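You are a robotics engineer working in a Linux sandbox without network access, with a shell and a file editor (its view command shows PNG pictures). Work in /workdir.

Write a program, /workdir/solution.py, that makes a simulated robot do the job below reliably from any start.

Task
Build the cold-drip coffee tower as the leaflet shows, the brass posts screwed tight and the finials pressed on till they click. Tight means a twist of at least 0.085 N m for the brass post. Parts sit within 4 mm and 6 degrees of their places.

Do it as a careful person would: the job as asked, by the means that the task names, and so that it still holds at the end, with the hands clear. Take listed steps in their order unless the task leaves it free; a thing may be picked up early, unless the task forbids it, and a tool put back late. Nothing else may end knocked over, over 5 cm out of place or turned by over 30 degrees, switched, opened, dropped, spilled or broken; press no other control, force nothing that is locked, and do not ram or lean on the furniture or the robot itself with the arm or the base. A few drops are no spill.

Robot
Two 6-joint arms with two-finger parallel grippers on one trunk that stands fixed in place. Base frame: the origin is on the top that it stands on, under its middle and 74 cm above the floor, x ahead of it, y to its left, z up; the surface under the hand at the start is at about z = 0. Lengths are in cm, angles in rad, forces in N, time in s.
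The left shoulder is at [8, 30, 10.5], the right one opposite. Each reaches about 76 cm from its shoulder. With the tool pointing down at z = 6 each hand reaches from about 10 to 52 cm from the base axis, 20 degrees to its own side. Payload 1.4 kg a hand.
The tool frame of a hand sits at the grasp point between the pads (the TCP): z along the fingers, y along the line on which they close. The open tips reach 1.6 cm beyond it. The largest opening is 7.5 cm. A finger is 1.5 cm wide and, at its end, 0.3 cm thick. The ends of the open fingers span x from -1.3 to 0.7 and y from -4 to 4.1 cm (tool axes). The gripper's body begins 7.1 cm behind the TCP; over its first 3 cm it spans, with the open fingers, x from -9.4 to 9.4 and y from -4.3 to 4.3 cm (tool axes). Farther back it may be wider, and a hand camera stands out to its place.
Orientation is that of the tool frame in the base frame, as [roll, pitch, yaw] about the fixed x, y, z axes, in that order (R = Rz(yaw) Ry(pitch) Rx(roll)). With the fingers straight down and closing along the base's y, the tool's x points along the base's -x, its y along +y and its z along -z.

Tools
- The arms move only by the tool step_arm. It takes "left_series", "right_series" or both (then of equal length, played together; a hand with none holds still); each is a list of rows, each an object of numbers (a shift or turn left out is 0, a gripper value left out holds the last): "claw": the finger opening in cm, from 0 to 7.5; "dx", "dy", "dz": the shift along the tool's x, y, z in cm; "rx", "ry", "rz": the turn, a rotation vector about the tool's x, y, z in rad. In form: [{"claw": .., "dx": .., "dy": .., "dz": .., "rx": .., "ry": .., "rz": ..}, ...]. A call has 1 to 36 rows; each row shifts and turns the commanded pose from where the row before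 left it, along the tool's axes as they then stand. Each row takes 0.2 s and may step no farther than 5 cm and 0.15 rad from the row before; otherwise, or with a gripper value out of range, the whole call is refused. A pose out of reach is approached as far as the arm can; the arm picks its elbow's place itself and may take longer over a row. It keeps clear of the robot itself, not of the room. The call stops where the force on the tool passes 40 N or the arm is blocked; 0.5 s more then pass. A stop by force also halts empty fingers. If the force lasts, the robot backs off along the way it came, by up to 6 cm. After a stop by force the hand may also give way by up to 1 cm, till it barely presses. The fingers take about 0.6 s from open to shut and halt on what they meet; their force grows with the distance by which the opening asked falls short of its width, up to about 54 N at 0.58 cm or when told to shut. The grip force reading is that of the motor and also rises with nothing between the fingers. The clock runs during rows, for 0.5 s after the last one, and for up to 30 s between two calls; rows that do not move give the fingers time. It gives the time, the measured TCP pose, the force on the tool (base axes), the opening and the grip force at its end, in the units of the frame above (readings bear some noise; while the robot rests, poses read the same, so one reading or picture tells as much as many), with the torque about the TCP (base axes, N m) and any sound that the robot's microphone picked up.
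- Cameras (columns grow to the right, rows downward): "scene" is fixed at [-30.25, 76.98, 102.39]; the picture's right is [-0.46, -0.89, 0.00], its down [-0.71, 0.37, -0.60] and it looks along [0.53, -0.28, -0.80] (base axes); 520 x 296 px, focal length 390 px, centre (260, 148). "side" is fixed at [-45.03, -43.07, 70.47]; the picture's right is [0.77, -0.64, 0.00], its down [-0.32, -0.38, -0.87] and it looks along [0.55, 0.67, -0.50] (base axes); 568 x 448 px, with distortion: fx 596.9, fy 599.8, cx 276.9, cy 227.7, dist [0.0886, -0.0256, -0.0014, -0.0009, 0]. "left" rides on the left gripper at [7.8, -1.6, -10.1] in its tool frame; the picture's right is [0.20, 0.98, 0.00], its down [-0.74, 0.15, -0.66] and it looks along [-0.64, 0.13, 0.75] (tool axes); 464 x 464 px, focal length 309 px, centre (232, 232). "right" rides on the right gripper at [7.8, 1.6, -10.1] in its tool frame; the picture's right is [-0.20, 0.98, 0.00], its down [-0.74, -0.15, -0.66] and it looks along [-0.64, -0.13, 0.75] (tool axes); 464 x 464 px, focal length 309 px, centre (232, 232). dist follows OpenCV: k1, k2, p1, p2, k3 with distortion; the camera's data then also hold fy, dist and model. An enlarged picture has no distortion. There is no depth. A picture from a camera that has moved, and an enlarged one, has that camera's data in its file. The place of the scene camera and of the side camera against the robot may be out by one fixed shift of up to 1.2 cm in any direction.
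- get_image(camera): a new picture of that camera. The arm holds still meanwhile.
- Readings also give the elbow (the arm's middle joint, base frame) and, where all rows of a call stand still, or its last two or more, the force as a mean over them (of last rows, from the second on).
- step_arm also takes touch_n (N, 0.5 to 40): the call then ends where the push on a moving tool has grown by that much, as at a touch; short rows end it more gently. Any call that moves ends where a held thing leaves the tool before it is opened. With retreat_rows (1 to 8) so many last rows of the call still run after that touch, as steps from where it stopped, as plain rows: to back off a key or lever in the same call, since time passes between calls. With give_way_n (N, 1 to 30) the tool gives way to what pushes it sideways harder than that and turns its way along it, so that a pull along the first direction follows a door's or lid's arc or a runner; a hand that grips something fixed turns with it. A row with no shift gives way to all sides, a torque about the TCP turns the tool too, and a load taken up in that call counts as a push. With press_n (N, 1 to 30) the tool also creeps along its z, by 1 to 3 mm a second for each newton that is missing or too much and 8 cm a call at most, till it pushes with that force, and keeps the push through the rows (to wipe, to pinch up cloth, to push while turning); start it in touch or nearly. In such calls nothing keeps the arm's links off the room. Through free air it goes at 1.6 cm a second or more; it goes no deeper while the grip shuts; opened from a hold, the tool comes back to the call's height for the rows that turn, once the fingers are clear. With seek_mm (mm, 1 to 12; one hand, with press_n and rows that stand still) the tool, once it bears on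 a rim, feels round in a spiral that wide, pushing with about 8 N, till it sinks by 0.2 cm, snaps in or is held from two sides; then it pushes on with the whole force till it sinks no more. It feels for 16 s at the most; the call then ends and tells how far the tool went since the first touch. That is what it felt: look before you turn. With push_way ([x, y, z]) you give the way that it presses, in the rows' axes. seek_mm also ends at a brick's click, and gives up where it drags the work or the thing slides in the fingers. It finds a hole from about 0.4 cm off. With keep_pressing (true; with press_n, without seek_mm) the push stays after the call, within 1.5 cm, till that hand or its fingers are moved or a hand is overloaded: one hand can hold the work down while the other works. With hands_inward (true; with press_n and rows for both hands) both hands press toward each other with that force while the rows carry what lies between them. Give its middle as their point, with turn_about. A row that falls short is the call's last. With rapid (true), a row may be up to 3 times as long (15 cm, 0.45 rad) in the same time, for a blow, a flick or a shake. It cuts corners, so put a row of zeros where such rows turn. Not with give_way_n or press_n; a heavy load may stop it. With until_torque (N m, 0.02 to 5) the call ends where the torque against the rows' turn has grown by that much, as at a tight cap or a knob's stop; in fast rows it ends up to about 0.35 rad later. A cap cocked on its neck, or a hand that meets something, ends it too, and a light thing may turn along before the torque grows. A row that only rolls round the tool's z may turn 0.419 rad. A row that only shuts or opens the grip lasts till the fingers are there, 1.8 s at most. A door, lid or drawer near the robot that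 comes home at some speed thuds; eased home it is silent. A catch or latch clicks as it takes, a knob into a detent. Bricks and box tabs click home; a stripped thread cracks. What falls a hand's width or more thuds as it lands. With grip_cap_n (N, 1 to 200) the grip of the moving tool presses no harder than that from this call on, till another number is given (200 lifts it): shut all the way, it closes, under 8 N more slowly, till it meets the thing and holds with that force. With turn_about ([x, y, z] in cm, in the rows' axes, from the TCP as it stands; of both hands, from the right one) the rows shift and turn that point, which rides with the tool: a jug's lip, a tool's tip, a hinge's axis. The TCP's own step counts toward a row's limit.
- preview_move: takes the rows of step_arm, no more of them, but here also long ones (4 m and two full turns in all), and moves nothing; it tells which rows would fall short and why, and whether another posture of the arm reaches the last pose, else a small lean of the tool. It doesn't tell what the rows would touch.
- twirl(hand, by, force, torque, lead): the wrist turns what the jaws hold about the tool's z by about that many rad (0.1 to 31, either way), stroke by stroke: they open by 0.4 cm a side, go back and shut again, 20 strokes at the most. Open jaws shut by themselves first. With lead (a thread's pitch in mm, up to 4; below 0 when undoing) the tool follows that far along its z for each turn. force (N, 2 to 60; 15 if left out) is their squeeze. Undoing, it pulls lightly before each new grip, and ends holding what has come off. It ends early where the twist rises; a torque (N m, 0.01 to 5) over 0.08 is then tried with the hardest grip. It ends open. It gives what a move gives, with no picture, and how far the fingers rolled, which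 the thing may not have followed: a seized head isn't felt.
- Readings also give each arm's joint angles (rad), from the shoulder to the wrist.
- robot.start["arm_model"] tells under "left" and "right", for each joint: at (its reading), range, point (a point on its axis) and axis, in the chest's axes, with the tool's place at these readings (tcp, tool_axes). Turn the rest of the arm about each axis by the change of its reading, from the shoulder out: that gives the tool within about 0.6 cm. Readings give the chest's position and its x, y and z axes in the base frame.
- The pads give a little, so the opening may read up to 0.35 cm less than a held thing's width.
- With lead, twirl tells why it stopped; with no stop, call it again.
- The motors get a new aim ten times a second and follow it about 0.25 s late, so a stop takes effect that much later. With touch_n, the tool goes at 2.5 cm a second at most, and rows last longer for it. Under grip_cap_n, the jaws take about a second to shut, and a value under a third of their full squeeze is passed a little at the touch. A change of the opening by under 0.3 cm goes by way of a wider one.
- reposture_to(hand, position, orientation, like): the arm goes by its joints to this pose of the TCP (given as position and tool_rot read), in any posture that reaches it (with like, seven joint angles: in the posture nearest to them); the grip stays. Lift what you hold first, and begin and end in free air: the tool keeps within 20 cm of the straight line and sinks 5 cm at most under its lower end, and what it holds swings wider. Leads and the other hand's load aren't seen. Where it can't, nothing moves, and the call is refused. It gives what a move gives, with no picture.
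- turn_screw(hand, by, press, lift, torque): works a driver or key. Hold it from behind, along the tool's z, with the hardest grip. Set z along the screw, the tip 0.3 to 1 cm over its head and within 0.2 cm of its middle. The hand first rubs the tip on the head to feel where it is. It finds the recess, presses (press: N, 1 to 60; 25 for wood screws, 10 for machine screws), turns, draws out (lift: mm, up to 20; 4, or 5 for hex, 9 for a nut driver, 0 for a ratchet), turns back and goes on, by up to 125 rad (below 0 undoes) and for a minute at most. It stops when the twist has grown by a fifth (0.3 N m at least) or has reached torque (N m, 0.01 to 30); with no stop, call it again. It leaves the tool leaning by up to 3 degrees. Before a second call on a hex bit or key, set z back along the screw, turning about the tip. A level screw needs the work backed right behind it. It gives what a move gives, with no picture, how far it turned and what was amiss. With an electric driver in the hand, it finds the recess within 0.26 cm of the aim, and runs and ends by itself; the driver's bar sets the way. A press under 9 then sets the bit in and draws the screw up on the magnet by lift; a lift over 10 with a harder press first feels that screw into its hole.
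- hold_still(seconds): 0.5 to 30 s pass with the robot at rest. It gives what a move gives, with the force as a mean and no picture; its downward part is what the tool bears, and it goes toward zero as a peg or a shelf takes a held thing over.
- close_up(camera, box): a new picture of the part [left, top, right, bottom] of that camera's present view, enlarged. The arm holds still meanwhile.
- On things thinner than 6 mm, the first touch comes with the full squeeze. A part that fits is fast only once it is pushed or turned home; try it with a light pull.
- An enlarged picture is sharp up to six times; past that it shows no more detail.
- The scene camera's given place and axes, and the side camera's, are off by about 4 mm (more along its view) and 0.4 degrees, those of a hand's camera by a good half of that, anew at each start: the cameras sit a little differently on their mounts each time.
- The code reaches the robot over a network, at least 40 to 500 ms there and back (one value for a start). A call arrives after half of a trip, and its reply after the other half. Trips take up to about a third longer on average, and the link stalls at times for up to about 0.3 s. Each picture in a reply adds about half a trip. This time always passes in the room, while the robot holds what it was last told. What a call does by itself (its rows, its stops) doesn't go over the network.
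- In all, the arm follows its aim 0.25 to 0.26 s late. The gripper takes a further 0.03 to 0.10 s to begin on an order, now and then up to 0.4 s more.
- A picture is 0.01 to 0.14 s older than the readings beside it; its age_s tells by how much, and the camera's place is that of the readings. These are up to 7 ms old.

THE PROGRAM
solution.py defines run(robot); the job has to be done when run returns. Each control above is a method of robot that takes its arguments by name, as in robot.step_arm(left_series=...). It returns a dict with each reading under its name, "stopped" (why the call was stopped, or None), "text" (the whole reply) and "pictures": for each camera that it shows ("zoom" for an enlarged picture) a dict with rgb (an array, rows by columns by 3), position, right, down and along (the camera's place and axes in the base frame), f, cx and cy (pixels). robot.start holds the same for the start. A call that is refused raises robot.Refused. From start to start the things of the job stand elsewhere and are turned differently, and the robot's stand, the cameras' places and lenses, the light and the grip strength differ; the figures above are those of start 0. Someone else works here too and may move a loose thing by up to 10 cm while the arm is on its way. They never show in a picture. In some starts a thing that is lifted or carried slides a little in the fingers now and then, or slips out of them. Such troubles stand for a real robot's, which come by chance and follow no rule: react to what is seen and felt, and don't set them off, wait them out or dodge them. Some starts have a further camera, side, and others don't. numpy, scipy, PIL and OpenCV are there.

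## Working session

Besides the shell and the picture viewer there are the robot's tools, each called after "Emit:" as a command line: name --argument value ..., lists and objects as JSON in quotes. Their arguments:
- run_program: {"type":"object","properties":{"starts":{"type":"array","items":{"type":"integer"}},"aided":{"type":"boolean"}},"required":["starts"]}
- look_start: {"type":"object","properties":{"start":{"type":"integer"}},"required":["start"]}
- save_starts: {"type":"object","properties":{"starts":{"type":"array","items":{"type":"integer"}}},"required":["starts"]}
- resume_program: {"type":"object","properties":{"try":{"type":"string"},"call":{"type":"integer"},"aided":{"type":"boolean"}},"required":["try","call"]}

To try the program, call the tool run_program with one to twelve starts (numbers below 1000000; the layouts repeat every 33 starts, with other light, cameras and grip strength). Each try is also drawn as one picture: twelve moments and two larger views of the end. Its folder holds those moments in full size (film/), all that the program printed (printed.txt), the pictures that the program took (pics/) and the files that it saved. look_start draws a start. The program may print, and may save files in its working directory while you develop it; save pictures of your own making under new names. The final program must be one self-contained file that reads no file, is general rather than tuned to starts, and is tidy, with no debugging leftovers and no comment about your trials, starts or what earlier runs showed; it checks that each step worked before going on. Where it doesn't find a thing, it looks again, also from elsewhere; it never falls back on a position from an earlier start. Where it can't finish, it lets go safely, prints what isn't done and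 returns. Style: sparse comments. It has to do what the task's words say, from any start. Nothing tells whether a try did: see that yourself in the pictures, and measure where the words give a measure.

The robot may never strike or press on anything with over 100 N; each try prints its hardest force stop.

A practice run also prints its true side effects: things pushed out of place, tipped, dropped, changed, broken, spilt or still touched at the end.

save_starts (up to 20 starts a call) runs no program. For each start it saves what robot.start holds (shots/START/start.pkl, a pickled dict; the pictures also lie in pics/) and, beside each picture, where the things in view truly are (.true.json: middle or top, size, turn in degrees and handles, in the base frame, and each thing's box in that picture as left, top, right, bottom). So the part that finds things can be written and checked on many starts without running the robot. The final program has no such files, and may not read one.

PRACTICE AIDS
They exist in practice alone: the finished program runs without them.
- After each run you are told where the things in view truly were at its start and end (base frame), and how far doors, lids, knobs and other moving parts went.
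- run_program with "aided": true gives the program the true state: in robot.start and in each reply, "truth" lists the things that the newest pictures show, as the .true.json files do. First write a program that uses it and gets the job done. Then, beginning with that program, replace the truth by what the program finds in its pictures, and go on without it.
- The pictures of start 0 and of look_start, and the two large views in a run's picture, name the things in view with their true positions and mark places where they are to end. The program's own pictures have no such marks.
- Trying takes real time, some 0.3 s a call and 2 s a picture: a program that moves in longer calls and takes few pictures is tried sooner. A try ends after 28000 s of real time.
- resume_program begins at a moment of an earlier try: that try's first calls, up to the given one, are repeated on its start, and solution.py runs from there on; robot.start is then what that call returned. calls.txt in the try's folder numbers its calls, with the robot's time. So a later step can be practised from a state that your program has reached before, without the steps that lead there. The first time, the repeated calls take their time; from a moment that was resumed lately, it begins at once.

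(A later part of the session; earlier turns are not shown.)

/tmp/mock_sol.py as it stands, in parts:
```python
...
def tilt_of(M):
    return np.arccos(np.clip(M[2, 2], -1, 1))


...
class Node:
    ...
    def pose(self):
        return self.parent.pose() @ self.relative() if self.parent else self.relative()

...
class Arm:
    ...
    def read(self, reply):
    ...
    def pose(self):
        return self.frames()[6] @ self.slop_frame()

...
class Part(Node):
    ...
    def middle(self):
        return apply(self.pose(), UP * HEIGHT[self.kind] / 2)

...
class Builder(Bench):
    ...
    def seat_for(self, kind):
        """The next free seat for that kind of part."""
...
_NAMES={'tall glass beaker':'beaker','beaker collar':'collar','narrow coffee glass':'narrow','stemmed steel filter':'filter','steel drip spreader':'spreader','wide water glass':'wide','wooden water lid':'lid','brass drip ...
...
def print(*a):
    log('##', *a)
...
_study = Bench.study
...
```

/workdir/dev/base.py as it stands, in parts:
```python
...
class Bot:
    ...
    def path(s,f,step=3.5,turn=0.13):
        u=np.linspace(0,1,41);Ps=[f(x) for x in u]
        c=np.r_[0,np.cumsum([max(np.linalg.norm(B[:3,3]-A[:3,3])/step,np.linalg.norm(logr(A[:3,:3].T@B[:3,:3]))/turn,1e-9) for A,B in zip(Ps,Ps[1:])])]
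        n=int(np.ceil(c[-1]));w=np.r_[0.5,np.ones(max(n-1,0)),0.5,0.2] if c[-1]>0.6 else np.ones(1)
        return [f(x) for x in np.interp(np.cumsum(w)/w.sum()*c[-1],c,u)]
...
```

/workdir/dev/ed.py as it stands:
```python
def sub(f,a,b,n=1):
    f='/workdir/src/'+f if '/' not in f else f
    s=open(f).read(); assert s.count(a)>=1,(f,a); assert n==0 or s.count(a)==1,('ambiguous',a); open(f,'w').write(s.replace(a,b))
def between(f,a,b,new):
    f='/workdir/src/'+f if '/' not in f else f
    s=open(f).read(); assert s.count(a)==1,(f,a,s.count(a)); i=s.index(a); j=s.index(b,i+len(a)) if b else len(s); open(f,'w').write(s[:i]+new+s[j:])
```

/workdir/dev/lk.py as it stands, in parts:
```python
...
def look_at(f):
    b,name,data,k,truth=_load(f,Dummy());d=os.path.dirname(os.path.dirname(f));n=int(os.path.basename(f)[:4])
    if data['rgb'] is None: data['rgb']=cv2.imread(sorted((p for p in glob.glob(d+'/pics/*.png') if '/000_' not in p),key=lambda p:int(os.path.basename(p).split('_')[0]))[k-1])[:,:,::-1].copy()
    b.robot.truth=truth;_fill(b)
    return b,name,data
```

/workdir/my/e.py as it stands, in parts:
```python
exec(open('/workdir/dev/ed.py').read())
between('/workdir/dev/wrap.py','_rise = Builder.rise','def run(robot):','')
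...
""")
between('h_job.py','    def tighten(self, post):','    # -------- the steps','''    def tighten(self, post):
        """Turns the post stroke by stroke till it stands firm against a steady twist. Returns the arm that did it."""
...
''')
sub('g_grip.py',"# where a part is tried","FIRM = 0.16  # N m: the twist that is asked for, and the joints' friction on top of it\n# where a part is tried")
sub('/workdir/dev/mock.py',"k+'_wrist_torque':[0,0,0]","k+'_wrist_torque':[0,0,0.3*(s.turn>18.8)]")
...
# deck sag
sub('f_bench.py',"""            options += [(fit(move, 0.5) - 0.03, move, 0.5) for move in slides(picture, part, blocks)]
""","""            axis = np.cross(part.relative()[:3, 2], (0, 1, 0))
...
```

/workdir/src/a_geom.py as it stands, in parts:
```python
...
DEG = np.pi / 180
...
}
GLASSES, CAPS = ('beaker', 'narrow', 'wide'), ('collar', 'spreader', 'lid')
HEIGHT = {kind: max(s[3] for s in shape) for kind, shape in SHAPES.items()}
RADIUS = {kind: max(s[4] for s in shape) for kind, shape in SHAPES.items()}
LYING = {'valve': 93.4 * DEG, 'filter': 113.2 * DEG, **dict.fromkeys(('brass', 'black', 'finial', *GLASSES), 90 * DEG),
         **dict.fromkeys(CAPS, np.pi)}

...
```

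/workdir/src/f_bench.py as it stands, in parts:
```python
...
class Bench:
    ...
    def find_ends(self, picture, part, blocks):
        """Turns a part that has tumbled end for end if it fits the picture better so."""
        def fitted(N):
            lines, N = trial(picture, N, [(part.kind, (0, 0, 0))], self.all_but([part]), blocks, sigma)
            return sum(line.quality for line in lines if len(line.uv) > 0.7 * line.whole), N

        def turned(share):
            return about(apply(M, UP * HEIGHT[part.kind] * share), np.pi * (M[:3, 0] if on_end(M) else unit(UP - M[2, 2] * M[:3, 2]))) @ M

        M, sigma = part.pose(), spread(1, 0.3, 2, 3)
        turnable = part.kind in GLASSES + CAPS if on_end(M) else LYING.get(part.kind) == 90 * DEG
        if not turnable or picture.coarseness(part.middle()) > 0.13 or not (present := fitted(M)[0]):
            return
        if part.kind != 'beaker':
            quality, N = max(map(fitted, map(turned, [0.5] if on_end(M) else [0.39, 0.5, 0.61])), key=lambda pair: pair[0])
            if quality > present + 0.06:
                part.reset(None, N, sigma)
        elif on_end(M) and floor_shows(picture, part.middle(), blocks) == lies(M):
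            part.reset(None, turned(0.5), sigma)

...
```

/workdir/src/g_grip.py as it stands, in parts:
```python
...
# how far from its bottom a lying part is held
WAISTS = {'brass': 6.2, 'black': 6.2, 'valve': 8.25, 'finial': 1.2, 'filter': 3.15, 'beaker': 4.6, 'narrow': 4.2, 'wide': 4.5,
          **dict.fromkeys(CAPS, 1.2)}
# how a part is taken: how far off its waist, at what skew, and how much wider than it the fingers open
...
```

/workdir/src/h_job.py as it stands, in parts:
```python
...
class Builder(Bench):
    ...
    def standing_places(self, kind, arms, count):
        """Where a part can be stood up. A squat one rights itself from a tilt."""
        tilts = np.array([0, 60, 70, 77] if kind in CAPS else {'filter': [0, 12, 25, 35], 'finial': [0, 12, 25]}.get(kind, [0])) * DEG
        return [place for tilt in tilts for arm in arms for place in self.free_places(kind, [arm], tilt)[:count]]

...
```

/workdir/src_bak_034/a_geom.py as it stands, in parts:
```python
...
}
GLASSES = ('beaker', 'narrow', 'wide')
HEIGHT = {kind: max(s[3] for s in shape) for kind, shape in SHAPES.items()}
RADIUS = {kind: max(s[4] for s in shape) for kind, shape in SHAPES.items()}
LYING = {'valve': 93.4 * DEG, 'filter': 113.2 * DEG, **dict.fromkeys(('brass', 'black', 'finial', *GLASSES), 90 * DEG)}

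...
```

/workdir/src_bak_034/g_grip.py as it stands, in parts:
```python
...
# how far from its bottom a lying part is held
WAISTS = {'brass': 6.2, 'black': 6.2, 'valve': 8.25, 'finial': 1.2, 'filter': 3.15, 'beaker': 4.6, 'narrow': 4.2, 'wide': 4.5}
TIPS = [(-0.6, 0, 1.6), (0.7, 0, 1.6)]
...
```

```bash
cd /workdir && cat src/d_see.py; cat dev/mock_lie.py; cat dev/wrap.py; cat dev/mocks.sh; cat dev/lk.py
```

```text
# ---------------------------------------------------------------- finding things

# log(red / green), log(blue / green) and log(green), each against the table's: the mean and the spread
GLASS, STEEL = ((-0.11, 0.01, -0.28), (0.05, 0.07, 0.35)), ((0.01, -0.08, -0.25), (0.06, 0.16, 0.55))
BRASS, WALNUT = ((0.36, -1.4, -0.55), (0.18, 0.45, 0.45)), ((0.43, -0.48, -0.6), (0.13, 0.16, 0.45))
COLOURS = {
    'base': WALNUT, 'deck': WALNUT, 'brass': BRASS, 'valve': BRASS, 'finial': BRASS, 'filter': STEEL, 'spreader': STEEL,
    'beaker': GLASS, 'narrow': GLASS, 'wide': GLASS, 'lid': ((0.24, -0.44, -0.07), (0.08, 0.14, 0.3)),
    'black': ((0.05, -0.05, -1.8), (0.25, 0.25, 0.5)), 'collar': ((0.03, -0.05, -1.1), (0.1, 0.18, 0.55)),
}
STANDS_AT = {'deck': 1.4, **{kind: place[2] for kind, place in RACK}}
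STEP, CELL = 0.3, 16
CORNER = np.array([-10.0, -72.0])
CELLS = np.array(list(itertools.product(range(18), range(35))))
SPOTS = np.c_[CORNER + (CELLS + 0.5) * CELL * STEP, np.full(len(CELLS), 1.0)]
REACHED = (SPOTS[:, 0] > -5) & (np.min([norm(SPOTS[:, :2] - foot_of(side)[:2], axis=1) for side in SIDES], 0) < 68)


def tint(rgb):
    logs = np.log(rgb + 6)
    return np.stack([logs[..., 0] - logs[..., 1], logs[..., 2] - logs[..., 1], logs[..., 1]], -1)


def unhidden(X, eye, blocks, margin):
    clear = np.ones(len(X), bool)
    for block, M in blocks:
        A = inverse(M)
        clear[clear] = ~block.hides(apply(A, X[clear]), apply(A, eye), margin)
    return clear


def inner_points(kind):
    _, _, z0, z1, r, _, bore, _ = max(SHAPES[kind], key=lambda s: s[4] * (s[3] - s[2] + s[4] + s[6]))
    if kind == 'valve':
        return np.outer([2, 3.5, 5, 6.5, 7.9, 8.6], UP)
    if z1 - z0 > r:
        return np.c_[circle(0.3 * r, 8), np.linspace(z0, z1, 10)[1:-1]]
    return np.c_[circle((r + max(bore, 0.3 * r)) / 2, 8), np.full(8, z1)]


def standing(z):
    return [at(UP * z)]


def tumbled(kind):
    """The groups of poses in which a part that has fallen over may rest, with its middle over the origin."""
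    groups = []
    for tilt in [LYING[kind]] + [np.pi] * (kind in GLASSES) if kind in LYING else []:
        M = frame(ry(tilt), (-np.sin(tilt) * HEIGHT[kind] / 2, 0, lift_of(kind, tilt)))
        groups.append([frame(rz(yaw)) @ M for yaw in np.arange(0, 360, 360 if on_end(M) else 4 if HEIGHT[kind] > 8 else 10) * DEG])
    return groups


def rested(kind, M, props):
    """The pose into which a part settles from M on the table and on flat things, each given as x, y, radius and top."""
    X, middle = apply(M, SURFACE[kind]), apply(M, UP * HEIGHT[kind] / 2)
    floor = ((norm(X[:, None, :2] - props[:, :2], axis=2) < props[:, 2]) * props[:, 3]).max(1)
    slopes = np.arange(-0.4, 0.41, 0.025)[:, None] * unit(M[:2, 2]) * (not on_end(M))
    lifts = (floor - X[:, 2] - slopes @ (X - middle)[:, :2].T).max(1)
    best = np.argmin(lifts + 0.1 * norm(slopes, axis=1))
    return raised(about(middle, np.cross((*slopes[best], 0), UP)) @ M, lifts[best])


def peaks(scores, poses, count):
    """The best scores that stand out from their neighbours, each with its pose."""
    best = scores.max(0)
    index = np.argwhere((best > 0.25) & (best == cv2.dilate(best, np.ones((9, 9)))))
    index = index[np.argsort(-best[tuple(index.T)])[:count]]
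    return [(best[i, j], at((*(CORNER + (i * STEP, j * STEP)), 0)) @ poses[np.argmax(scores[:, i, j])]) for i, j in index]


class Scan:
    """How well a part, at each point of the table, fits one picture."""

    def __init__(self, picture, blocks, table):
        self.picture, self.C = picture, picture.camera.pose()
        eye = self.C[:3, 3]
        pixels = np.stack(np.meshgrid(*[np.arange(0, n, 6) + 3.0 for n in picture.size]), -1)
        clear = unhidden(picture.on_plane(pixels.reshape(-1, 2), 1.0), eye, blocks, 0.2).reshape(pixels.shape[:2])
        self.clear = np.kron(clear, np.ones((6, 6), bool))[:picture.size[1], :picture.size[0]] & picture.known
        self.clear[[0, -1]] = self.clear[:, [0, -1]] = False
        self.tints = tint(picture.smooth) - table

    def shown(self, z):
        (uv, depth), half, focal = self.picture.project(SPOTS + UP * z, self.C), self.picture.size / 2, self.picture.focal[0]
        return (np.abs(uv - half) < half + 4 * focal / np.maximum(depth[:, None], 5)).all(1) & (depth > 5) & (depth < 0.3 * focal)

    def likeness(self, kind, x, y):
        mean, sigma = np.float32(COLOURS[kind])
        return np.exp(-0.3 * (((self.tints[y, x] - mean) / sigma) ** 2).sum(-1))

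    def pixels(self, places, offsets):
        K = np.c_[np.diag(self.picture.focal), self.picture.centre]
        K = np.vstack([K, UP]) @ self.C[:3, :3].T
        h = np.float32(K @ (places - self.C[:3, 3]).T)[:, :, None] + np.float32(K @ offsets.T)[:, None]
        depth = np.maximum(h[2], 1)
        return [np.clip(h[k] / depth, 0, self.picture.size[k] - 1).astype(int) for k in (0, 1)]

    def colour(self, kind, places, offsets):
        x, y = self.pixels(places, offsets)
        seen = self.clear[y, x]
        return (self.likeness(kind, x, y) * seen).sum(1) / np.maximum(seen.sum(1), 0.6 * seen.shape[1])

    def scores(self, kind, poses, cells=REACHED):
        scores = np.zeros((len(poses), *(CELLS.max(0) + 1) * CELL), np.float32)
        grid, inner = np.array(list(itertools.product(range(CELL), repeat=2))), [apply(M, inner_points(kind)) for M in poses]
        for cell in CELLS[cells & self.shown(poses[0][2, 3])]:
            index = cell * CELL + grid
            places = np.c_[CORNER + index * STEP, np.zeros(len(index))]
            if len(poses) > 1 and self.colour(kind, places, apply(poses[0], [UP * HEIGHT[kind] / 2])).max() < 0.15:
                continue
            for layer, M, offsets in zip(scores, poses, inner):
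                colour = self.colour(kind, places, offsets)
                likely = colour > 0.2
                if likely.any():
                    layer[tuple(index[likely].T)] = self.edges(kind, places[likely], M) * np.sqrt(colour[likely])
        return scores

    def edges(self, kind, places, M):
        middle = places.mean(0)
        eye = apply(inverse(M), self.C[:3, 3] - middle)
        X, way = outline(kind, eye, norm(eye), 0.12 * max(RADIUS[kind], 2) + 0.1)
        shown = ~hidden_by(kind, X, eye) & (norm(X[:, :2], axis=1) > 6 if RADIUS[kind] > 6 else True)
        X, way = apply(M, X[shown]), way[shown] @ M[:3, :3].T
        along = self.picture.project(middle + X + 0.01 * way, self.C)[0] - self.picture.project(middle + X, self.C)[0]
        scale = 2 ** int(np.clip(np.log2(STEP * self.picture.focal[0] / norm(eye) / 1.6), 0, 2))
        maps = self.picture.edge_maps(scale)
        x, y = self.pixels(places, X)
        seen = self.clear[y, x]
        strength = maps[direction_bin(along[:, ::-1] * [-1, 1]), np.minimum(y // scale, maps.shape[1] - 1),
                        np.minimum(x // scale, maps.shape[2] - 1)]
        return (strength * seen).sum(1) / np.maximum(seen.sum(1), 0.75 * len(X))

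    def best_near(self, kind, M, steps):
        shifts = np.array(box(*[range(-steps, steps + 1)] * 2, [0])) * STEP
        scores = self.edges(kind, shifts, M) * np.sqrt(self.colour(kind, shifts, apply(M, inner_points(kind))))
        return scores.max(), at(shifts[np.argmax(scores)]) @ M

    def propped(self, kind, M, props):
        """The best score and pose, if any, of a part that seems to be on the table at M but rests on other things."""
        middle, found = apply(M, UP * HEIGHT[kind] / 2), []
        ray = self.C[:3, 3] - middle
        for lift, turn in itertools.product((0.8, 1.6, 2.4), [0] if on_end(M) else np.r_[-16:17:4, 164:197:4] * DEG):
            N = rested(kind, at(ray * [1, 1, 0] * lift / ray[2]) @ about(middle, UP * turn) @ M, props)
            if abs(apply(N, UP * HEIGHT[kind] / 2)[2] - middle[2] - lift) < 0.6:
                found.append(self.best_near(kind, N, 7))
        return sorted(found, key=lambda pair: -pair[0])[:1]

    def on_deck(self, kind, poses, top):
        """The best scores and poses of a part on the deck whose top is there."""
        poses = [raised(M, top[2]) for M in poses]
        seen = peaks(self.scores(kind, poses, norm((SPOTS - top)[:, :2], axis=1) < 10), poses, 4)
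        return [(score, M) for score, M in seen if norm((apply(M, UP * HEIGHT[kind] / 2) - top)[:2]) < 7]

    def rack_poses(self, members):
        """The best fitting pose of the rack with these (kind, place) on it."""
        scores = {kind: self.scores(kind, standing(STANDS_AT[kind])) for kind in {kind for kind, _ in members}}
        maps = {kind: cv2.dilate(layers[0], np.ones((2, 2))) for kind, layers in scores.items()}
        poses = np.array([peak @ at((0, 0, 0), yaw) @ at((-place[0], -place[1], 0)) for kind, place in members
                          for _, peak in peaks(scores[kind], standing(0), 4) for yaw in np.arange(0, 360, 2) * DEG])
        if not len(poses):
            return []
        total = 0
        for kind, place in members:
            index = np.round(((poses @ np.r_[place, 1])[:, :2] - CORNER) / STEP).astype(int)
            total = total + maps[kind][tuple(np.clip(index, 0, np.array(maps[kind].shape) - 1).T)]
        return [poses[np.argmax(total)]] if total.max() > 0.25 * len(members) else []
"""mock_lie.py seed count : parts laid down at random, kinematic dry run of that step"""
import sys;seed,count=int(sys.argv[1]),int(sys.argv[2]);kinds=sys.argv[3:]
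exec(open('/workdir/dev/mock.py').read().split("if __name__")[0])
os.makedirs(f'/tmp/mlie{seed}',exist_ok=True);os.chdir(f'/tmp/mlie{seed}')
for n in range(count):
    rng=np.random.default_rng(seed*1000+n)
    kind=(kinds or list(LYING))[n%len(kinds or LYING)];k=rng.choice([i for i,x in enumerate(LEAFLET) if x==kind])
    f=rng.choice(sorted(glob.glob('/workdir/data/03[3]/*/ck%02d.pkl'%k))) if (glob:=__import__('glob')) else 0
    _LOG[0]=open(f'log{n}.txt','w',buffering=1);_T0[0]=time.process_time()
    b,steps=load(f.split('/')[-3],f.split('/')[-2],k)
    if not b.loose(kind): continue
    p=b.loose(kind)[0];src=p.position();b.in_rack.pop(p,None);p.state='held';sp=b.space(b.arms['left'],alone=True);p.state='loose'
    for _ in range(500):
        c=src+rng.random()*0.6*(b.base.position()-src)+rng.normal(size=3)*6;M=at(c*[1,1,0])@(g:=tumbled(kind)[-1])[rng.integers(len(g))]
        X=apply(M,SURFACE[kind])
        if (KDTree(X).query(sp.points)[0]-sp.radii).min()>0.3 and c[0]>2 and (X[:,:2]@sp.fence[:,:2].T+sp.fence[:,2]).max()<3 and not any(norm((o.position()-c)[:2])<RADIUS[o.kind] for o in b.known() if o is not p): break
    p.reset(None,M,spread(.1,.05,.3,1));p.handled=True;b.trust(p);ok='ok'
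    gap=(KDTree(X).query(sp.points)[0]-sp.radii).min()
    try: b.fit(b.seat_for(kind))
    except Exception as e: log(traceback.format_exc());ok='FAIL '+repr(e)[:60]
    L=open(f'log{n}.txt').read()
    _print(n,f.split('/')[-2],kind,c[:2].round(0),'yaw %.0f gap %.1f'%(np.arctan2(M[1,2],M[0,2])/DEG,gap),ok,'takes',L.count('> take'),'setb',b.setbacks,'cpu %.0f'%(time.process_time()-_T0[0]),' '.join(__import__('re').findall(r'> (?:take|set_down) St\(. \w+ h-?\d+ lean(-?\d+).*?\)(?: tilt\d+)?',L)),flush=True)


# ======== development wrapper ========
import pickle, sys, time, traceback, io, os, json
np.set_printoptions(precision=2, suppress=True, linewidth=200)
_G = globals()
CFG = dict(until=99, resume=None, views=True, calls=1000, pics=290, cpu=420); _T0 = [0]
#CFG#
_NAMES={'tall glass beaker':'beaker','beaker collar':'collar','narrow coffee glass':'narrow','stemmed steel filter':'filter','steel drip spreader':'spreader','wide water glass':'wide','wooden water lid':'lid','brass drip valve':'valve','round deck':'deck','black post':'black','brass post':'brass','brass finial':'finial'}
class _P(pickle.Pickler):
    def persistent_id(s, o):
        if isinstance(o, type) and _G.get(o.__name__) is o and o.__module__ == Bench.__module__: return o.__name__
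        if isinstance(o, Spy): return '@robot'
class _U(pickle.Unpickler):
    robot = None
    def persistent_load(s, n): return s.robot if n == '@robot' else _G[n]
def _dump(o, f):
    with open(f, 'wb') as h: _P(h).dump(o)
def _load(f, robot=None):
    u = _U(open(f, 'rb')); u.robot = robot; return u.load()
_LOG = [None]
def log(*a):
    if _LOG[0] is None: _LOG[0] = open('log.txt', 'w', buffering=1)
    _print(*a, file=_LOG[0])
_print = print
def print(*a):
    log('##', *a)
class Spy:
    def __init__(s, robot):
        s.r, s.start, s.Refused, s.n, s.t, s.truth, s.pics = robot, robot.start, robot.Refused, 0, 0, None, 0
    def __getattr__(s, name):
        def f(**kw):
            if s.n > CFG['calls'] or s.pics > CFG['pics'] or time.process_time() - _T0[0] > CFG['cpu']: raise KeyError('dev cap')
            r = getattr(s.r, name)(**kw); s.n += 1
            if 'time_s' in r: s.t = r['time_s']
            if name in ('get_image', 'close_up'): s.truth = r.get('truth'); s.pics += 1
            else:
                side = 'left' if 'left_series' in kw else 'right'
                extra = [l for l in r["text"].split("\n") if l and "joints allow" not in l and not l.startswith(('right_', 'left_', 'chest', 'time', 'truth'))]
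                rows = kw.get(side + '_series', [])
                log(f'   {s.n} t{s.t:.0f} {name[:4]} {side[0]} n{len(rows)}', 'claw %.1f' % rows[0]['claw'] if rows and 'claw' in rows[0] else '', {k: v for k, v in kw.items() if 'series' not in k} or '',
                    r[side + '_position'], 'F', r[side + '_contact_force'], 'Tz', r[side + '_wrist_torque'][2], 'w', r[side + '_width'], r[side + '_finger_force'], r['stopped'] or '', ' | '.join(extra)[:300])
            return r
        return f
def _draw(pic, lines, blocks=()):
    sc = 1.5 if pic.size.max() < 700 else 1
    im = cv2.resize(pic.rgb[:, :, ::-1], None, fx=sc, fy=sc, interpolation=cv2.INTER_CUBIC)
    im = np.ascontiguousarray(np.clip(255 * (np.clip(im, 0, 255) / 255.) ** 0.75, 0, 255).astype(np.uint8))
    for l in lines:
        for x, y in l.uv: cv2.circle(im, (int((x * sc - .5) * 16), int((y * sc - .5) * 16)), 9, (0, 255, 0) if l.quality > .42 else (0, 0, 255), -1, cv2.LINE_AA, 4)
        cv2.putText(im, '%s %.2f' % (l.part.kind[:5], l.quality), tuple(int(v) for v in np.clip(l.uv.max(0) * sc, 0, im.shape[1] - 70)), 0, 0.4, (255, 255, 0), 1)
    return im
def _true(b, part):
    c = [t for t in b.robot.truth or [] if _NAMES.get(t['name']) == part.kind]
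    c = [(norm(np.array(t['centre']) - apply(part.pose(), UP * (HEIGHT[part.kind] if part.kind != 'base' else 0) / 2)), t) for t in c]
    return min(c, key=lambda a: a[0])[1] if c else None
Picture.__getstate__ = lambda s: {k: v for k, v in s.__dict__.items() if k not in ('rgb', 'smooth', 'levels', 'known')}
def _ps(s, d): s.__dict__.update(d); s.known = np.ones(s.size[::-1], bool)
Picture.__setstate__ = _ps
def _pc(s):
    o = Picture.__new__(Picture); o.__dict__.update(s.__dict__); return o
Picture.__copy__ = _pc
_MOVES = []
_rows = Arm.rows
def rows(a, path):
    out = _rows(a, path); a.dbg = (a.q.copy(), np.array(path), joints_for(a.side, a.command)); return out
Arm.rows = rows
_play = Bench.play
def play(b, arm, path, *a, **k):
    out = _play(b, arm, path, *a, **k)
    _MOVES.append(dict(n=b.robot.n, side=arm.side, q0=arm.dbg[0], path=arm.dbg[1][-4:], cmd=arm.dbg[2], q=arm.q.copy(), F=arm.force, free=k.get('free', True), rest=k.get('rest', 0), stopped=out, load=arm.load and arm.load.kind, play=arm.play, expected=arm.expected, reading=arm.reading, moves=arm.free_moves)); arm.dbg = None
    return out
Bench.play = play
_study = Bench.study
def study(b, name, data, wary=False):
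    if CFG['views']:
        os.makedirs('looks', exist_ok=True)
        _dump((b, name, dict(data, rgb=None) if name in SIDES else data, b.robot.pics, b.robot.truth), 'looks/%04d.pkl' % b.robot.n)
    t0 = time.process_time(); out = _study(b, name, data, wary)
    if out is None:
        log(f'   {b.robot.n} look {name} WARY'); return None
    log(f'   {b.robot.n} look {name} f{data["f"]:.0f} cpu{time.process_time() - t0:.1f}', ' '.join('%s%s:%.2f/%d' % (p.kind[:5], p.state[0].upper(), l.quality, 100 * len(l.uv) / l.whole) for p, l in out.items()) or 'REJECTED', 'MISSING' if b.missing() else '', *[p.kind for p in b.missing()])
    for p in out:
        if p.state == 'held' and (t := _true(b, p)): log('      held est-true', p.middle() - t['centre'], 'tilt est %.1f true' % (tilt_of(p.pose()) / DEG), t['tilt'], 'true', t['centre'])
    if CFG['views']:
        os.makedirs('views', exist_ok=True)
        cv2.imwrite('views/%04d.jpg' % b.robot.n, _draw(Picture(b.cameras[name], data), out.values()), [cv2.IMWRITE_JPEG_QUALITY, 80])
    return out
Bench.study = study
def _say(x):
    if isinstance(x, Station): return 'St(%s %s h%.0f lean%.0f cost%.1f at %s)' % (x.arm.side[0], x.place.kind, wrap(x.heading) / DEG, np.arctan2(levelled(x.grip)[0, 2], -x.grip[2, 2]) / DEG, x.price, x.point) + (' tilt%.0f' % (x.place.tilt / DEG) if x.place.tilt else '')
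    if isinstance(x, Place): return 'Place(%s %s)' % (x.kind, x.point())
    if isinstance(x, Part): return 'Part(%s %s tilt %.1f)' % (x.kind, x.position(), tilt_of(x.pose()) / DEG)
    if isinstance(x, Arm): return x.side
    if isinstance(x, (float, np.floating)): return '%.2f' % x
    if isinstance(x, tuple) and isinstance(x[-1], np.ndarray): return _say(x[0]) + str(x[1][[0, -1]] / DEG)
    if isinstance(x, (list, tuple)) and x and isinstance(x[0], Station): return '[%s .. %s]' % (_say(x[0]), _say(x[-1]))
    if isinstance(x, list) and x and isinstance(x[0], Place): return _say(x[0])
    if isinstance(x, (bool, int, str, type(None))) or isinstance(x, np.ndarray) and x.size < 4: return str(x)
    return ''
def _trace(cls, name, after=None):
    f = getattr(cls, name)
    def g(b, *a, **k):
        t0 = time.process_time()
        if after is not _off: log(f' > {name}', *map(_say, a))
        out = f(b, *a, **k)
        if after: log(f' < {name}', _say(out), after(b, *a), 'cpu%.1f' % (time.process_time() - t0))
        return out
    setattr(cls, name, g)
def _off(b, st, *a):
    p = st.arm.load
    return 'off %s h %.2f tilt %.1f' % (p.position() - st.place.point(), b.height_over(st), tilt_of(p.pose()) / DEG) if p else ''
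for _n in ('take', 'set_down', 'tighten', 'put_aside', 'find_tower', 'peek', 'lose', 'press_home', 'carry'): _trace(Builder, _n)
for _n in ('line_up', 'lower', 'twist'): _trace(Builder, _n, _off)
for _n in ('plan', 'plan_strokes'): _trace(Builder, _n, lambda *a: '')
_trace(Builder, 'confirm', lambda b, arm, p, pl, *a: 'miss %s tilt %.1f' % (p.relative()[:3, 3] - pl.offset, tilt_of(p.relative()) / DEG))
_take = Builder.take
_DROP = dict(steps=set(), k=-1)
def take(b, station):
    _take(b, station)
    if CFG.get('real') or _DROP['k'] not in _DROP['steps'] or station.place.kind != LEAFLET[_DROP['k']]: return
    _DROP['steps'].discard(_DROP['k']); arm = station.arm; part = arm.load; rng = np.random.default_rng(b.robot.n)
    space, load = b.space(arm), (part.kind, part.relative())
    spots = [s for s in b.free_spots(5, [arm]) if s[0] > 17][:8] or b.free_spots(2, [arm])
    for _ in range(3000):
        tilt = rng.uniform(*{'finial': (70, 110), 'filter': (100, 140)}.get(part.kind, (50, 90))) * DEG
        N = at(spots[rng.integers(len(spots))] + UP * rng.uniform(4, 9), rng.uniform(0, 6.3)) @ frame(ry(tilt) @ rz(rng.uniform(0, 6.3))) @ at(-UP * HEIGHT[part.kind] / 2)
        q = space.aim(N @ inverse(load[1]))
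        if q is not None and abs((N @ inverse(load[1]))[2, 1]) < 0.5 and space.clearance(q, 7.5, load) > 1.2:
            try: b.go(arm, q); break
            except Trouble: pass
    log('INJECT', part.kind, part.middle(), 'tilt %.0f' % (tilt_of(part.pose()) / DEG))
    b.claw(arm, min(arm.width + 2.5, 7.5)); b.call('hold_still', seconds=1.5)
    load, arm.load = arm.load, None
    way = b.space(arm, spare=0).column(arm.pose(), arm.position(), [3, 7], -1)
    if way: b.follow(arm, [p for p, _ in way])
    b.claw(arm, 0); arm.load = load; b.check_load(arm)
Builder.take = take
_go = Bench.go
def go(b, arm, goal, opening=None):
    if not (CFG.get('real') and arm.load and _DROP['k'] in _DROP['steps'] and arm.load.kind == LEAFLET[_DROP['k']]): return _go(b, arm, goal, opening)
    _DROP['steps'].discard(_DROP['k']); rng = np.random.default_rng(b.robot.n + _DROP['S'])
    u = [0, rng.uniform(0.4, 0.97), 1][rng.choice(3, p=CFG['real'])]
    path = b.space(arm).route(goal, arm.width, (arm.load.kind, arm.load.relative()), b.ground())
    if u and path:
        k = u * (len(path) - 1); b.play(arm, path[1:int(k) + 1] + [path[int(k)] + (k % 1) * (path[int(np.ceil(k))] - path[int(k)])])
    log('INJECT', arm.load.kind, arm.load.position(), 'u %.2f' % u)
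    b.claw(arm, min(arm.width + 0.8, 7.5)); b.call('hold_still', seconds=1.5)
    b.check_load(arm, True)
Bench.go = go
def run(robot):
    if CFG.get('drops'):
        S = int(os.getcwd().split('start')[-1].split('_')[0]); rng = np.random.default_rng(S); _DROP['S'] = S
        kinds = rng.choice(CFG.get('kinds') or list(LYING), CFG['drops'], replace=False)
        _DROP['steps'] = {int(rng.choice([i for i, x in enumerate(LEAFLET) if x == k])) for k in kinds}
    spy = Spy(robot); steps = list(LEAFLET); b = None
    try:
        if CFG['resume']:
            S = int(os.getcwd().split('start')[-1].split('_')[0]); run_, k = CFG['resume'][S]
            b, steps, spy.n = _load('/workdir/runs/%03d_start%d/ck%02d.pkl' % (run_, S, k), spy)
        else:
            b = Builder(spy); b.survey(); b.find_studs()
            log('SURVEY', spy.n, 't', spy.t, 'pics', spy.pics, 'cpu %.0f' % time.process_time(), *[_say(p) for p in b.parts], 'yaw %.1f' % (yaw_of(b.base.pose()) / DEG))
        while True:
            k = len(LEAFLET) - len(steps)
            _dump((b, steps, spy.n), 'ck%02d.pkl' % k)
            if not steps or k >= CFG['until']: break
            log(f'STEP {k} {steps[0]} call {spy.n} t {spy.t} cpu {time.process_time():.0f}')
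            _DROP['k'] = k; b.fit(b.seat_for(steps[0])); steps.pop(0)
    except (Trouble, robot.Refused) as trouble:
        log(traceback.format_exc()); _print('Stopped:', trouble)
    except Exception:
        log(traceback.format_exc()); _print(traceback.format_exc()[-300:])
    try:
        if b and CFG['until'] > 20: b.leave()
    except Exception: log(traceback.format_exc())
    try:
        if b and spy.truth:
            T = {(t['name'], *t['centre']): t for c in b.cameras for t in robot.get_image(camera=c)['truth']}.values()
            o = np.round(b.base.position()[:2] * 2 - (0.0, 0)) / 2
            log('TRUE', o, *['%s %+.0f%+.0f z%.1f%s |' % (_NAMES[t['name']][:3], *(10 * (np.array(t['centre'][:2]) - o)), t['centre'][2], ' t%d' % t['tilt'] if t['tilt'] else '') for t in sorted(T, key=lambda t: t['centre'][2]) if t['name'] in _NAMES and norm(t['centre'][:2] - o) < 2])
    except Exception: log(traceback.format_exc())
    pickle.dump(_MOVES, open('moves.pkl', 'wb'))
    log('END', len(LEAFLET) - len(steps), 'calls', spy.n, 't', spy.t, 'cpu %.0f' % time.process_time())
    _print('steps', len(LEAFLET) - len(steps), 'calls', spy.n, 'pics', spy.pics, 'cpu %.0f' % time.process_time())
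#!/bin/bash
# mocks.sh RUN S...
export OMP_NUM_THREADS=1; r=$1; shift
printf "%s\n" "$@" | xargs -P2 -n1 timeout 280 python /workdir/dev/mock.py $r 2>&1 | cut -c1-330
"""offline access to the looks of a run"""
import sys,os,glob,pickle
_src=''.join(open(f).read() for f in sorted(glob.glob('/workdir/src/[a-z]_*.py')))+open('/workdir/dev/wrap.py').read().replace('#CFG#','CFG.update(views=False)')
open('/tmp/lk_sol.py','w').write(_src);exec(compile(_src,'/tmp/lk_sol.py','exec'))
_LOG[0]=open('/dev/null','w');print=_print
def _fill(b):
    for a in b.arms.values(): a.refused=getattr(a,'refused',[])
    b.seat=getattr(b,"seat",None)
    for p in b.parts+[b.rack]: p.tumbled=getattr(p,"tumbled",p.handled or p.fallen())
    b.daring=getattr(b,"daring",0);b.decoys=getattr(b,"decoys",[])
    for p in b.parts+[b.rack]:
        if not hasattr(p,"ray"):
            p.ray,p.handled=None,False;p.trusted=p.pose() if p.ever_seen else None
            if p.ever_seen and p.state!="held": b.known_free+=list(p.position()[:2]+circle(max(RADIUS[p.kind],4),8))
            if p is b.rack and p.ever_seen: p.state="loose"
class Dummy: n=0;pics=0;truth=None
def look_at(f):
    b,name,data,k,truth=_load(f,Dummy());d=os.path.dirname(os.path.dirname(f));n=int(os.path.basename(f)[:4])
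    if data['rgb'] is None: data['rgb']=cv2.imread(sorted((p for p in glob.glob(d+'/pics/*.png') if '/000_' not in p),key=lambda p:int(os.path.basename(p).split('_')[0]))[k-1])[:,:,::-1].copy()
    b.robot.truth=truth;_fill(b)
    return b,name,data
```

```bash
cd /workdir && cat src/e_plan.py; cat dev/sum.sh dev/keep.sh dev/mk.py
```

```text
# ---------------------------------------------------------------- keeping clear

def surface(kind):
    rings = []
    for x, y, z0, z1, r0, r1, bore, _ in SHAPES[kind]:
        wall = [(r0 + (r1 - r0) * u, z0 + (z1 - z0) * u) for u in np.linspace(0, 1, int(z1 - z0 + 1.9))]
        top = [(r, z1) for r in np.arange(bore, r1 - 0.2, 1.3)]
        rings += [np.c_[[x, y] + circle(r, n), np.full(n, z)] for r, z in wall + top for n in [int(6 * r + 5)]]
    return np.vstack(rings)


def hull_of(kind):
    return Block([(*p, z) for s in SHAPES[kind] for z in s[2:4] for p in s[:2] + circle(s[4] * 1.02, 16)])


SURFACE, HULL = {kind: surface(kind) for kind in SHAPES}, {kind: hull_of(kind) for kind in SHAPES}
PLATES = np.array([(x, y * s, 0.5) for x in range(2, 10) for y in range(20, 41) for s in (1, -1)], float)
MAST_BALLS = np.array([(*p, z, 0.9) for r, z in ((4.7, 1), (4.7, 2.5), (4.7, 4), (3.6, 6), (2.6, 8)) for p in circle(r, 22)]
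                      + [(*p, 3.0) for p in np.linspace((1, 0, 8), (-16, 0, 55), 40)] + [(*p, 2.5) for p in MAST[2].samples])
PROBES = np.array([(0, 0, 8), (9, 0, -11), (-9, 0, -7), (0, 7, 0), (0, -7, 0)], float)
FOLDED = np.array([0, -0.15, -0.85, 1.25, 0, 0])
PARKS = [np.array([swing, *fold, 0, 0]) for swing in np.arange(-105, 106, 15) * DEG
         for fold in (FOLDED[1:4], (-0.2, -0.2, 1.4), (-0.3, 0.15, 1.4), (-0.6, 0.2, 1.3))]
ROOMY, FAR, CRUISE = 1.8, 5.0, 7.4
FINGER_BALLS = np.array([(-0.3, 0.1, -1.15, 2.25), (-5.9, 1.75, -5.95, 2.35), (-0.3, 1.5, -5.6, 2.3)])
FOOT_LINE, UPPER_LINE = np.linspace((0, -7.1, -6.7), (0, 7.1, -6.7), 8), np.linspace((-0.6, 0, -0.4), (-3.3, 0, 26), 14)


def room_to_self(side, q, width):
    """How far the hand is from where the robot stops it short of its own foot and upper arm."""
    frames, finger = links(side, q), FINGER_BALLS + (0, width / 2, 0, 0)
    balls = np.vstack([finger, finger * (1, -1, 1, 1), (8.8, -1.9 * SIDES[side], -10.7, 2.35)])
    own = np.vstack([foot_of(side) + FOOT_LINE, apply(frames[1], UPPER_LINE)])
    gaps = norm(apply(frames[6], balls[:, :3])[:, None] - own, axis=2) - balls[:, 3:]
    return min(gaps[:, :len(FOOT_LINE)].min() - 3.4, gaps[:, len(FOOT_LINE):].min() - 4.25)


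def robot_points(blocks):
    return np.vstack([apply(M, block.samples) for block, M in blocks])


class Space:
    """What one arm has to keep clear of: the things, the table, the rest of the robot and the fence."""

    def __init__(self, arm, things, robot, fence, spare, daring):
        self.arm, self.side, self.spare = arm, arm.side, spare
        self.fence, self.daring = fence - (0, 0, daring), daring
        self.points = np.vstack([things, robot, MAST_BALLS[:, :3]])
        self.radii = np.r_[np.zeros(len(things)), np.full(len(robot), 2.0), MAST_BALLS[:, 3]]
        self.squares = (self.points ** 2).sum(1)
        self.stand, self.offsets = arm.errors(links(arm.side, arm.q))
        self.to_arm = inverse(self.stand)

    def frames(self, q):
        return [self.stand @ M for M in links(self.side, q + self.offsets)]

    def aim(self, M):
        q = joints_for(self.side, self.to_arm @ M)
        return None if q is None or leeway(q - self.offsets) < self.spare else q - self.offsets

    def body(self, q):
        """Points on the moving pieces of the arm."""
        pieces = arm_blocks(self.side, self.frames(q), OPEN)
        return robot_points(pieces[:-4] + pieces[-3:])

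    def rooms(self, q, width, load=None, ground=0.0):
        """How far the arm and its load, a (kind, pose in the tool's frame), are from things, fence and ground."""
        frames = self.frames(q)
        pieces = arm_blocks(self.side, frames, width)
        hand = pieces[:-4] + ([(HULL[load[0]], frames[6] @ load[1])] if load else [])
        pieces, least = hand + pieces[-3:], min(room_to_self(self.side, q, width) - 0.3 + 0.2 * self.daring, FAR)
        corners = [apply(M, block.corners) for block, M in pieces]
        beyond = (np.vstack(corners)[:, :2] @ self.fence[:, :2].T + self.fence[:, 2]).max()
        centres = np.array([M[:3, :3] @ block.centre + M[:3, 3] for block, M in pieces])
        squares = self.squares - 2 * centres @ self.points.T + (centres ** 2).sum(1)[:, None]
        for k, (block, M) in enumerate(pieces):
            near = np.flatnonzero(squares[k] < (block.radius + least + 3) ** 2)
            if len(near):
                least = min(least, (block.distance((self.points[near] - M[:3, 3]) @ M[:3, :3]) - self.radii[near]).min())
        if load:
            own = np.vstack([self.arm.foot - np.outer(range(-2, 10, 2), UP), apply(frames[1], np.outer(range(4, 28, 3), UP))])
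            least = min(least, HULL[load[0]].distance(apply(inverse(hand[-1][1]), own)).min() - 5)
        return np.array([least, 6.5 - beyond, np.vstack(corners[:-3] + corners[-1:])[:, 2].min() - ground])

    def clearance(self, *posture):
        return self.rooms(*posture).min()

    def column(self, M, pivot, heights, plumb):
        """Tool poses and joint angles straight up from M. Above plumb the tool may lean about pivot to stay in reach."""
        way, lean = [], 0.0
        for height in heights:
            while (q := self.aim(pose := raised(about(pivot, -lean * M[:3, 1]) @ M, height))) is None:
                lean += 3 * DEG
                if height <= plumb or lean > 40 * DEG:
                    return None
            way.append((pose, q))
        return way

    def route(self, goal, width, load=None, ground=0.0):
        """A clear path from where the arm stands, as a list of joint angles, or None."""
        def probes(q):
            return apply(links(self.side, q)[6], PROBES)

        def gap(a, b):
            return norm(a - b, axis=-1).max(-1)

        def spare(q):
            if leeway(q) < min(leeway(start) - 0.02, 0) or any(travel(q, bad) < berth for bad, berth in refused):
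                return -1
            needed = np.full(3, ROOMY)
            for rooms, p in ends:
                away = gap(probes(q), p)
                needed = np.minimum(needed, np.maximum(rooms + 0.15 * away, np.minimum(rooms + (0.6 * away, 0, 0), 0.4)) - 0.3)
            return (self.rooms(q, width, load, ground) - needed).min()

        def free(a, b):
            length = sum(itertools.starmap(gap, itertools.pairwise(probes(q) for q in np.linspace(a, b, 5)))) + 1e-6
            if length > 8 and spare((a + b) / 2) < 0:
                return False
            u = 0.5 / length
            while u < 1:
                room = spare(a + u * (b - a))
                if room < 0:
                    return False
                u += (room + 0.9) / length
            return True

        def shortened(path):
            for i, j in sorted(itertools.combinations(range(len(path)), 2), key=lambda pair: pair[0] - pair[1]):
                if j > i + 1 and free(path[i], path[j]):
                    return shortened(path[:i + 1] + path[j:])
            return path

        start = self.arm.q
        refused = [(bad, min(0.2, 0.8 * travel(start, bad), 0.8 * travel(goal, bad))) for bad in self.arm.refused]
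        ends = [(self.rooms(q, width, load, ground), probes(q)) for q in (start, goal)]
        if ends[1][0][0] < 0:
            return None
        if free(start, goal):
            return [start, goal]
        rng, trees = np.random.default_rng(0), [[[start]], [[goal]]]
        for turn in range(700):
            tree, other = trees[turn % 2], trees[1 - turn % 2]
            stem = tree[rng.integers(len(tree))] if turn % 3 else [start + rng.random() * (goal - start)]
            q = self.near(stem[-1], rng, 3 + 14 * rng.random())
            if q is None or spare(q) < 0.2:
                continue
            stem = min(tree, key=lambda path: travel(path[-1], q))
            if free(stem[-1], q):
                tree.append(stem + [q])
                link = min(other, key=lambda path: travel(path[-1], q))
                if free(q, link[-1]):
                    path = tree[-1] + link[::-1]
                    return shortened(path[::-1] if turn % 2 else path)
        return None

    def near(self, q, rng, distance):
        """A random pose near that of q, mostly higher up and nearer to the foot."""
        M = self.frames(q)[6]
        inward = unit((self.arm.foot - M[:3, 3]) * [1, 1, 0])
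        shift = distance * (0.55 * rng.normal(size=3) + 0.6 * UP + 0.3 * inward)
        M = at(shift) @ about(M[:3, 3], UP * rng.normal() * distance * 0.025) @ M
        way = self.column(about(M[:3, 3], M[:3, 1] * rng.normal() * distance * 0.015) @ M, M[:3, 3], [0], -1)
        return way and way[0][1]


def leeway(q):
    """How far the joints are from their limits, from a stretched arm and from postures where two axes fall in line."""
    pitch = q[1] + q[2]
    wrist = 2 + UPPER_ARM * np.sin(q[1]) + FOREARM @ (np.cos(pitch), 0, np.sin(pitch)) + WRIST * np.cos(pitch + q[3])
    return min(slack(q), (wrist - 5.8) / 20, 1.41 - abs(q[4]), 0.7 * (q[2] + 1.23))


def travel(a, b):
    return norm((a - b) * [1.3, 1.3, 1, 0.7, 0.6, 0.5])


def paced(side, path, step, turn):
    """Joint angles, one for each row, at most step cm and turn rad apart and slower where a leg begins and ends.

    Each leg of the path is given by its end or by all of its points."""
    rows, last = [], path[0]
    for leg in path[1:]:
        leg = np.vstack([last, leg]) if np.ndim(leg) == 2 else np.linspace(last, leg, 9)
        poses = [links(side, q)[6] for q in leg]
        steps = [max(norm(B[:3, 3] - A[:3, 3]) / step, norm(rotvec(A[:3, :3].T @ B[:3, :3])) / turn, 1e-6)
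                 for A, B in itertools.pairwise(poses)]
        total = sum(steps)
        shares = np.r_[0.5, np.ones(int(total)), 0.5, 0.2] if total > 0.6 else np.ones(1)
        marks = np.cumsum(shares) / shares.sum() * total
        rows += list(np.array([np.interp(marks, np.r_[0, np.cumsum(steps)], angles) for angles in leg.T]).T)
        last = leg[-1]
    return rows
#!/bin/bash
for d in /workdir/data/$1/*/; do echo "== $(basename $d) $(grep ^END $d/log.txt)"; awk '/^STEP/{st=$2} /^##/{k=st" "substr($0,4,100); sub(/; trying again/,"",k); c[k]++; if(c[k]==1) o[n++]=k} /leant on/{l++} /heard: /{if($0!~/snap/){match($0,/heard: [a-z, ]*/); h=h" ["st" "substr($0,RSTART+7,RLENGTH-7)"]"}} END{for(i=0;i<n&&i<7;i++) print "  ",c[o[i]]"x", o[i]; if(l||h) print "   leant",l+0,h}' $d/log.txt; done
#!/bin/bash
# keep.sh NNN: copy what matters of a run to data/
for d in /workdir/runs/$1_start*; do s=${d##*start}; mkdir -p /workdir/data/$1/$s; cp -rl $d/{looks,pics,views,log.txt,moves.pkl} $d/ck*.pkl /workdir/data/$1/$s/ 2>/dev/null; done
import sys,glob
src=''.join(open(f).read() for f in sorted(glob.glob('/workdir/src/[a-z]_*.py')))
if sys.argv[1:]!=['final']: src+=open('/workdir/dev/wrap.py').read().replace('#CFG#','CFG.update(%s)'%','.join(sys.argv[1:]))
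compile(src,'solution.py','exec');open('/workdir/solution.py','w').write(src);print(len(src.split('\n')),'lines')
```

```bash
cd /workdir && rm -rf src_bak_036 && cp -r src src_bak_036 && cat > /tmp/e6.py <<'EOF'
exec(open('/workdir/dev/ed.py').read())
sub('a_geom.py',"GLASSES, CAPS = ('beaker', 'narrow', 'wide'), ('collar', 'spreader', 'lid')","GLASSES = ('beaker', 'narrow', 'wide')")
sub('a_geom.py',"""*GLASSES), 90 * DEG),
         **dict.fromkeys(CAPS, np.pi)}""","*GLASSES), 90 * DEG)}")
sub('g_grip.py',"""'wide': 4.5,
          **dict.fromkeys(CAPS, 1.2)}""","'wide': 4.5}")
sub('g_grip.py',"part.kind in GLASSES + CAPS","part.kind in GLASSES")
sub('f_bench.py',"part.kind in GLASSES + CAPS","part.kind in GLASSES")
sub('h_job.py',"[0, 60, 70, 77] if kind in CAPS else {'filter'","{'filter'")
EOF
python /tmp/e6.py; grep -n CAPS src/*.py; export OMP_NUM_THREADS=1; time bash dev/mocks.sh 033 108 111
```

```text
108 left [] calls 677 t 916.7 cpu 68 takes 19 []
111 left [] calls 695 t 937.7 cpu 75 takes 20 []
real	1m36.717s
user	2m24.185s
sys	0m0.337s
```

```bash
cd /workdir && bash dev/sum.sh 036; for s in 304 305 306 308 310; do echo $s; grep -n INJECT data/036/$s/log.txt; done
```

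```text
== 300 END 4 calls 310 t 745.1 cpu 167
   1x 4 the collar slipped out of the fingers
   14x 4 no way to carry the collar
== 301 END 15 calls 727 t 1895.2 cpu 597
   1x 2 the brass has to be set down in another way
   1x 2 the brass has to be taken anew
   1x 7 the filter slipped out of the fingers
   1x 10 the black slipped out of the fingers
   3x 10 no way to carry the black
   1x 11 no way to carry the black
   1x 14 the finial slipped out of the fingers
   leant 0  [7 thud] [10 thud] [14 thud]
== 302 END 19 calls 685 t 1361.1 cpu 133
   1x 4 the collar slipped out of the fingers
   1x 16 the wide slipped out of the fingers
   1x 18 the lid slipped out of the fingers
   leant 0  [4 thud] [16 thud] [18 thud]
== 303 END 19 calls 708 t 1431.1 cpu 182
   1x 6 the narrow is not where it was
   1x 7 the filter slipped out of the fingers
   1x 15 the finial slipped out of the fingers
   1x 15 no way to carry the finial
   1x 18 the lid slipped out of the fingers
   leant 0  [15 thud]
== 304 END 4 calls 1229 t 2076.3 cpu 507
   1x 3 the beaker slipped out of the fingers
   2x 3 the beaker is not found
   2x 3 the beaker is not where it was
   10x 4 the collar does not go in
   3x 4 the collar has to be taken anew
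   leant 0  [3 thud]
== 305 END 4 calls 473 t 1000.7 cpu 156
   1x 4 the collar slipped out of the fingers
   2x 4 the collar is not found
== 306 END 16 calls 846 t 1675.6 cpu 386
   1x 9 the black slipped out of the fingers
   1x 11 the black slipped out of the fingers
   1x 13 the finial has to be taken in another way
   2x 16 the wide slipped out of the fingers
   2x 16 the wide is not found
   leant 0  [11 thud] [16 thud, thud]
== 308 END 4 calls 1051 t 2009.6 cpu 300
   1x 3 the beaker slipped out of the fingers
   11x 4 the collar does not go in
   3x 4 the collar has to be taken anew
   1x 4 the collar has to be taken in another way
== 309 END 19 calls 653 t 1411.5 cpu 120
   1x 3 the beaker slipped out of the fingers
   1x 11 the black slipped out of the fingers
   1x 15 the finial slipped out of the fingers
   leant 0  [15 thud]
== 310 END 4 calls 1059 t 1751.3 cpu 307
   1x 3 the beaker slipped out of the fingers
   1x 3 the beaker has to be taken in another way
   12x 4 the collar does not go in
   3x 4 the collar has to be taken anew
   leant 0  [3 thud]
== 311 END 19 calls 687 t 1277.2 cpu 132
   1x 11 the black slipped out of the fingers
   4x 11 the black has to be taken in another way
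   1x 12 the deck slipped out of the fingers
   1x 13 the finial slipped out of the fingers
   leant 0  [11 thud] [12 thud] [13 thud]
== 312 END 19 calls 661 t 1399.7 cpu 121
   1x 3 the beaker slipped out of the fingers
   1x 3 the beaker has to be taken in another way
   1x 10 the black slipped out of the fingers
   1x 18 the lid slipped out of the fingers
   leant 0  [3 thud] [10 thud]
304
265:INJECT beaker [40.39 30.8  15.82] u 0.57
305
337:INJECT collar [36.13 27.   15.23] u 0.96
306
495:INJECT black [20.77 46.93  9.2 ] u 0.00
595:INJECT black [32.43 46.71 13.78] u 0.45
837:INJECT wide [40.87 34.45 36.18] u 0.56
308
273:INJECT beaker [ 42.09 -10.95  17.62] u 0.85
310
268:INJECT beaker [30.39 21.51  9.4 ] u 0.00
```

```bash
cd /workdir && cat > /tmp/chk.py <<'EOF'
import sys
exec(open('/workdir/dev/lk.py').read())
S,kind,first,count=sys.argv[1],sys.argv[2],int(sys.argv[3]),int(sys.argv[4])
fs=[f for f in sorted(glob.glob(f'/workdir/data/036/{S}/looks/*.pkl')) if int(os.path.basename(f)[:4])>=first][:count]
for f in fs:
    b,name,data=look_at(f)
    if b.seat is None:
        try: b.seat=b.seat_for(kind)
        except Exception as e: print('no seat',e); continue
    ps=[p for p in b.parts if p.kind==kind and p.state!='built']
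    st0=[(p.state,round(tilt_of(p.pose())/DEG)) for p in ps]
    t0=time.process_time();out=_study(b,name,data)
    tr=[(t['centre'],t['tilt']) for t in b.robot.truth or [] if _NAMES.get(t['name'])==kind]
    print(os.path.basename(f)[:4],name,st0,'->',[(p.kind,p.state,p.middle().round(1),round(tilt_of(p.pose())/DEG),p.matched) for p in ps],'true',tr,'cpu%.1f'%(time.process_time()-t0))
EOF
export OMP_NUM_THREADS=1; for s in 304 305 306 308 310; do grep -A1 INJECT data/036/$s/log.txt | tail -1 | cut -c1-60; done
```

```text
   204 t510 step l n1 claw 6.2  [38.02, 31.13, 23.28] F [-2.
   251 t611 step l n1 claw 6.2  [36.2, 26.73, 18.05] F [-2.8
   573 t1038 step l n1 claw 6.5  [38.25, 34.78, 41.91] F [-0
   211 t592 step r n1 claw 6.2  [39.8, -10.34, 26.14] F [3.3
   204 t512 step l n1 claw 6.3  [30.35, 21.64, 17.17] F [-0.
```

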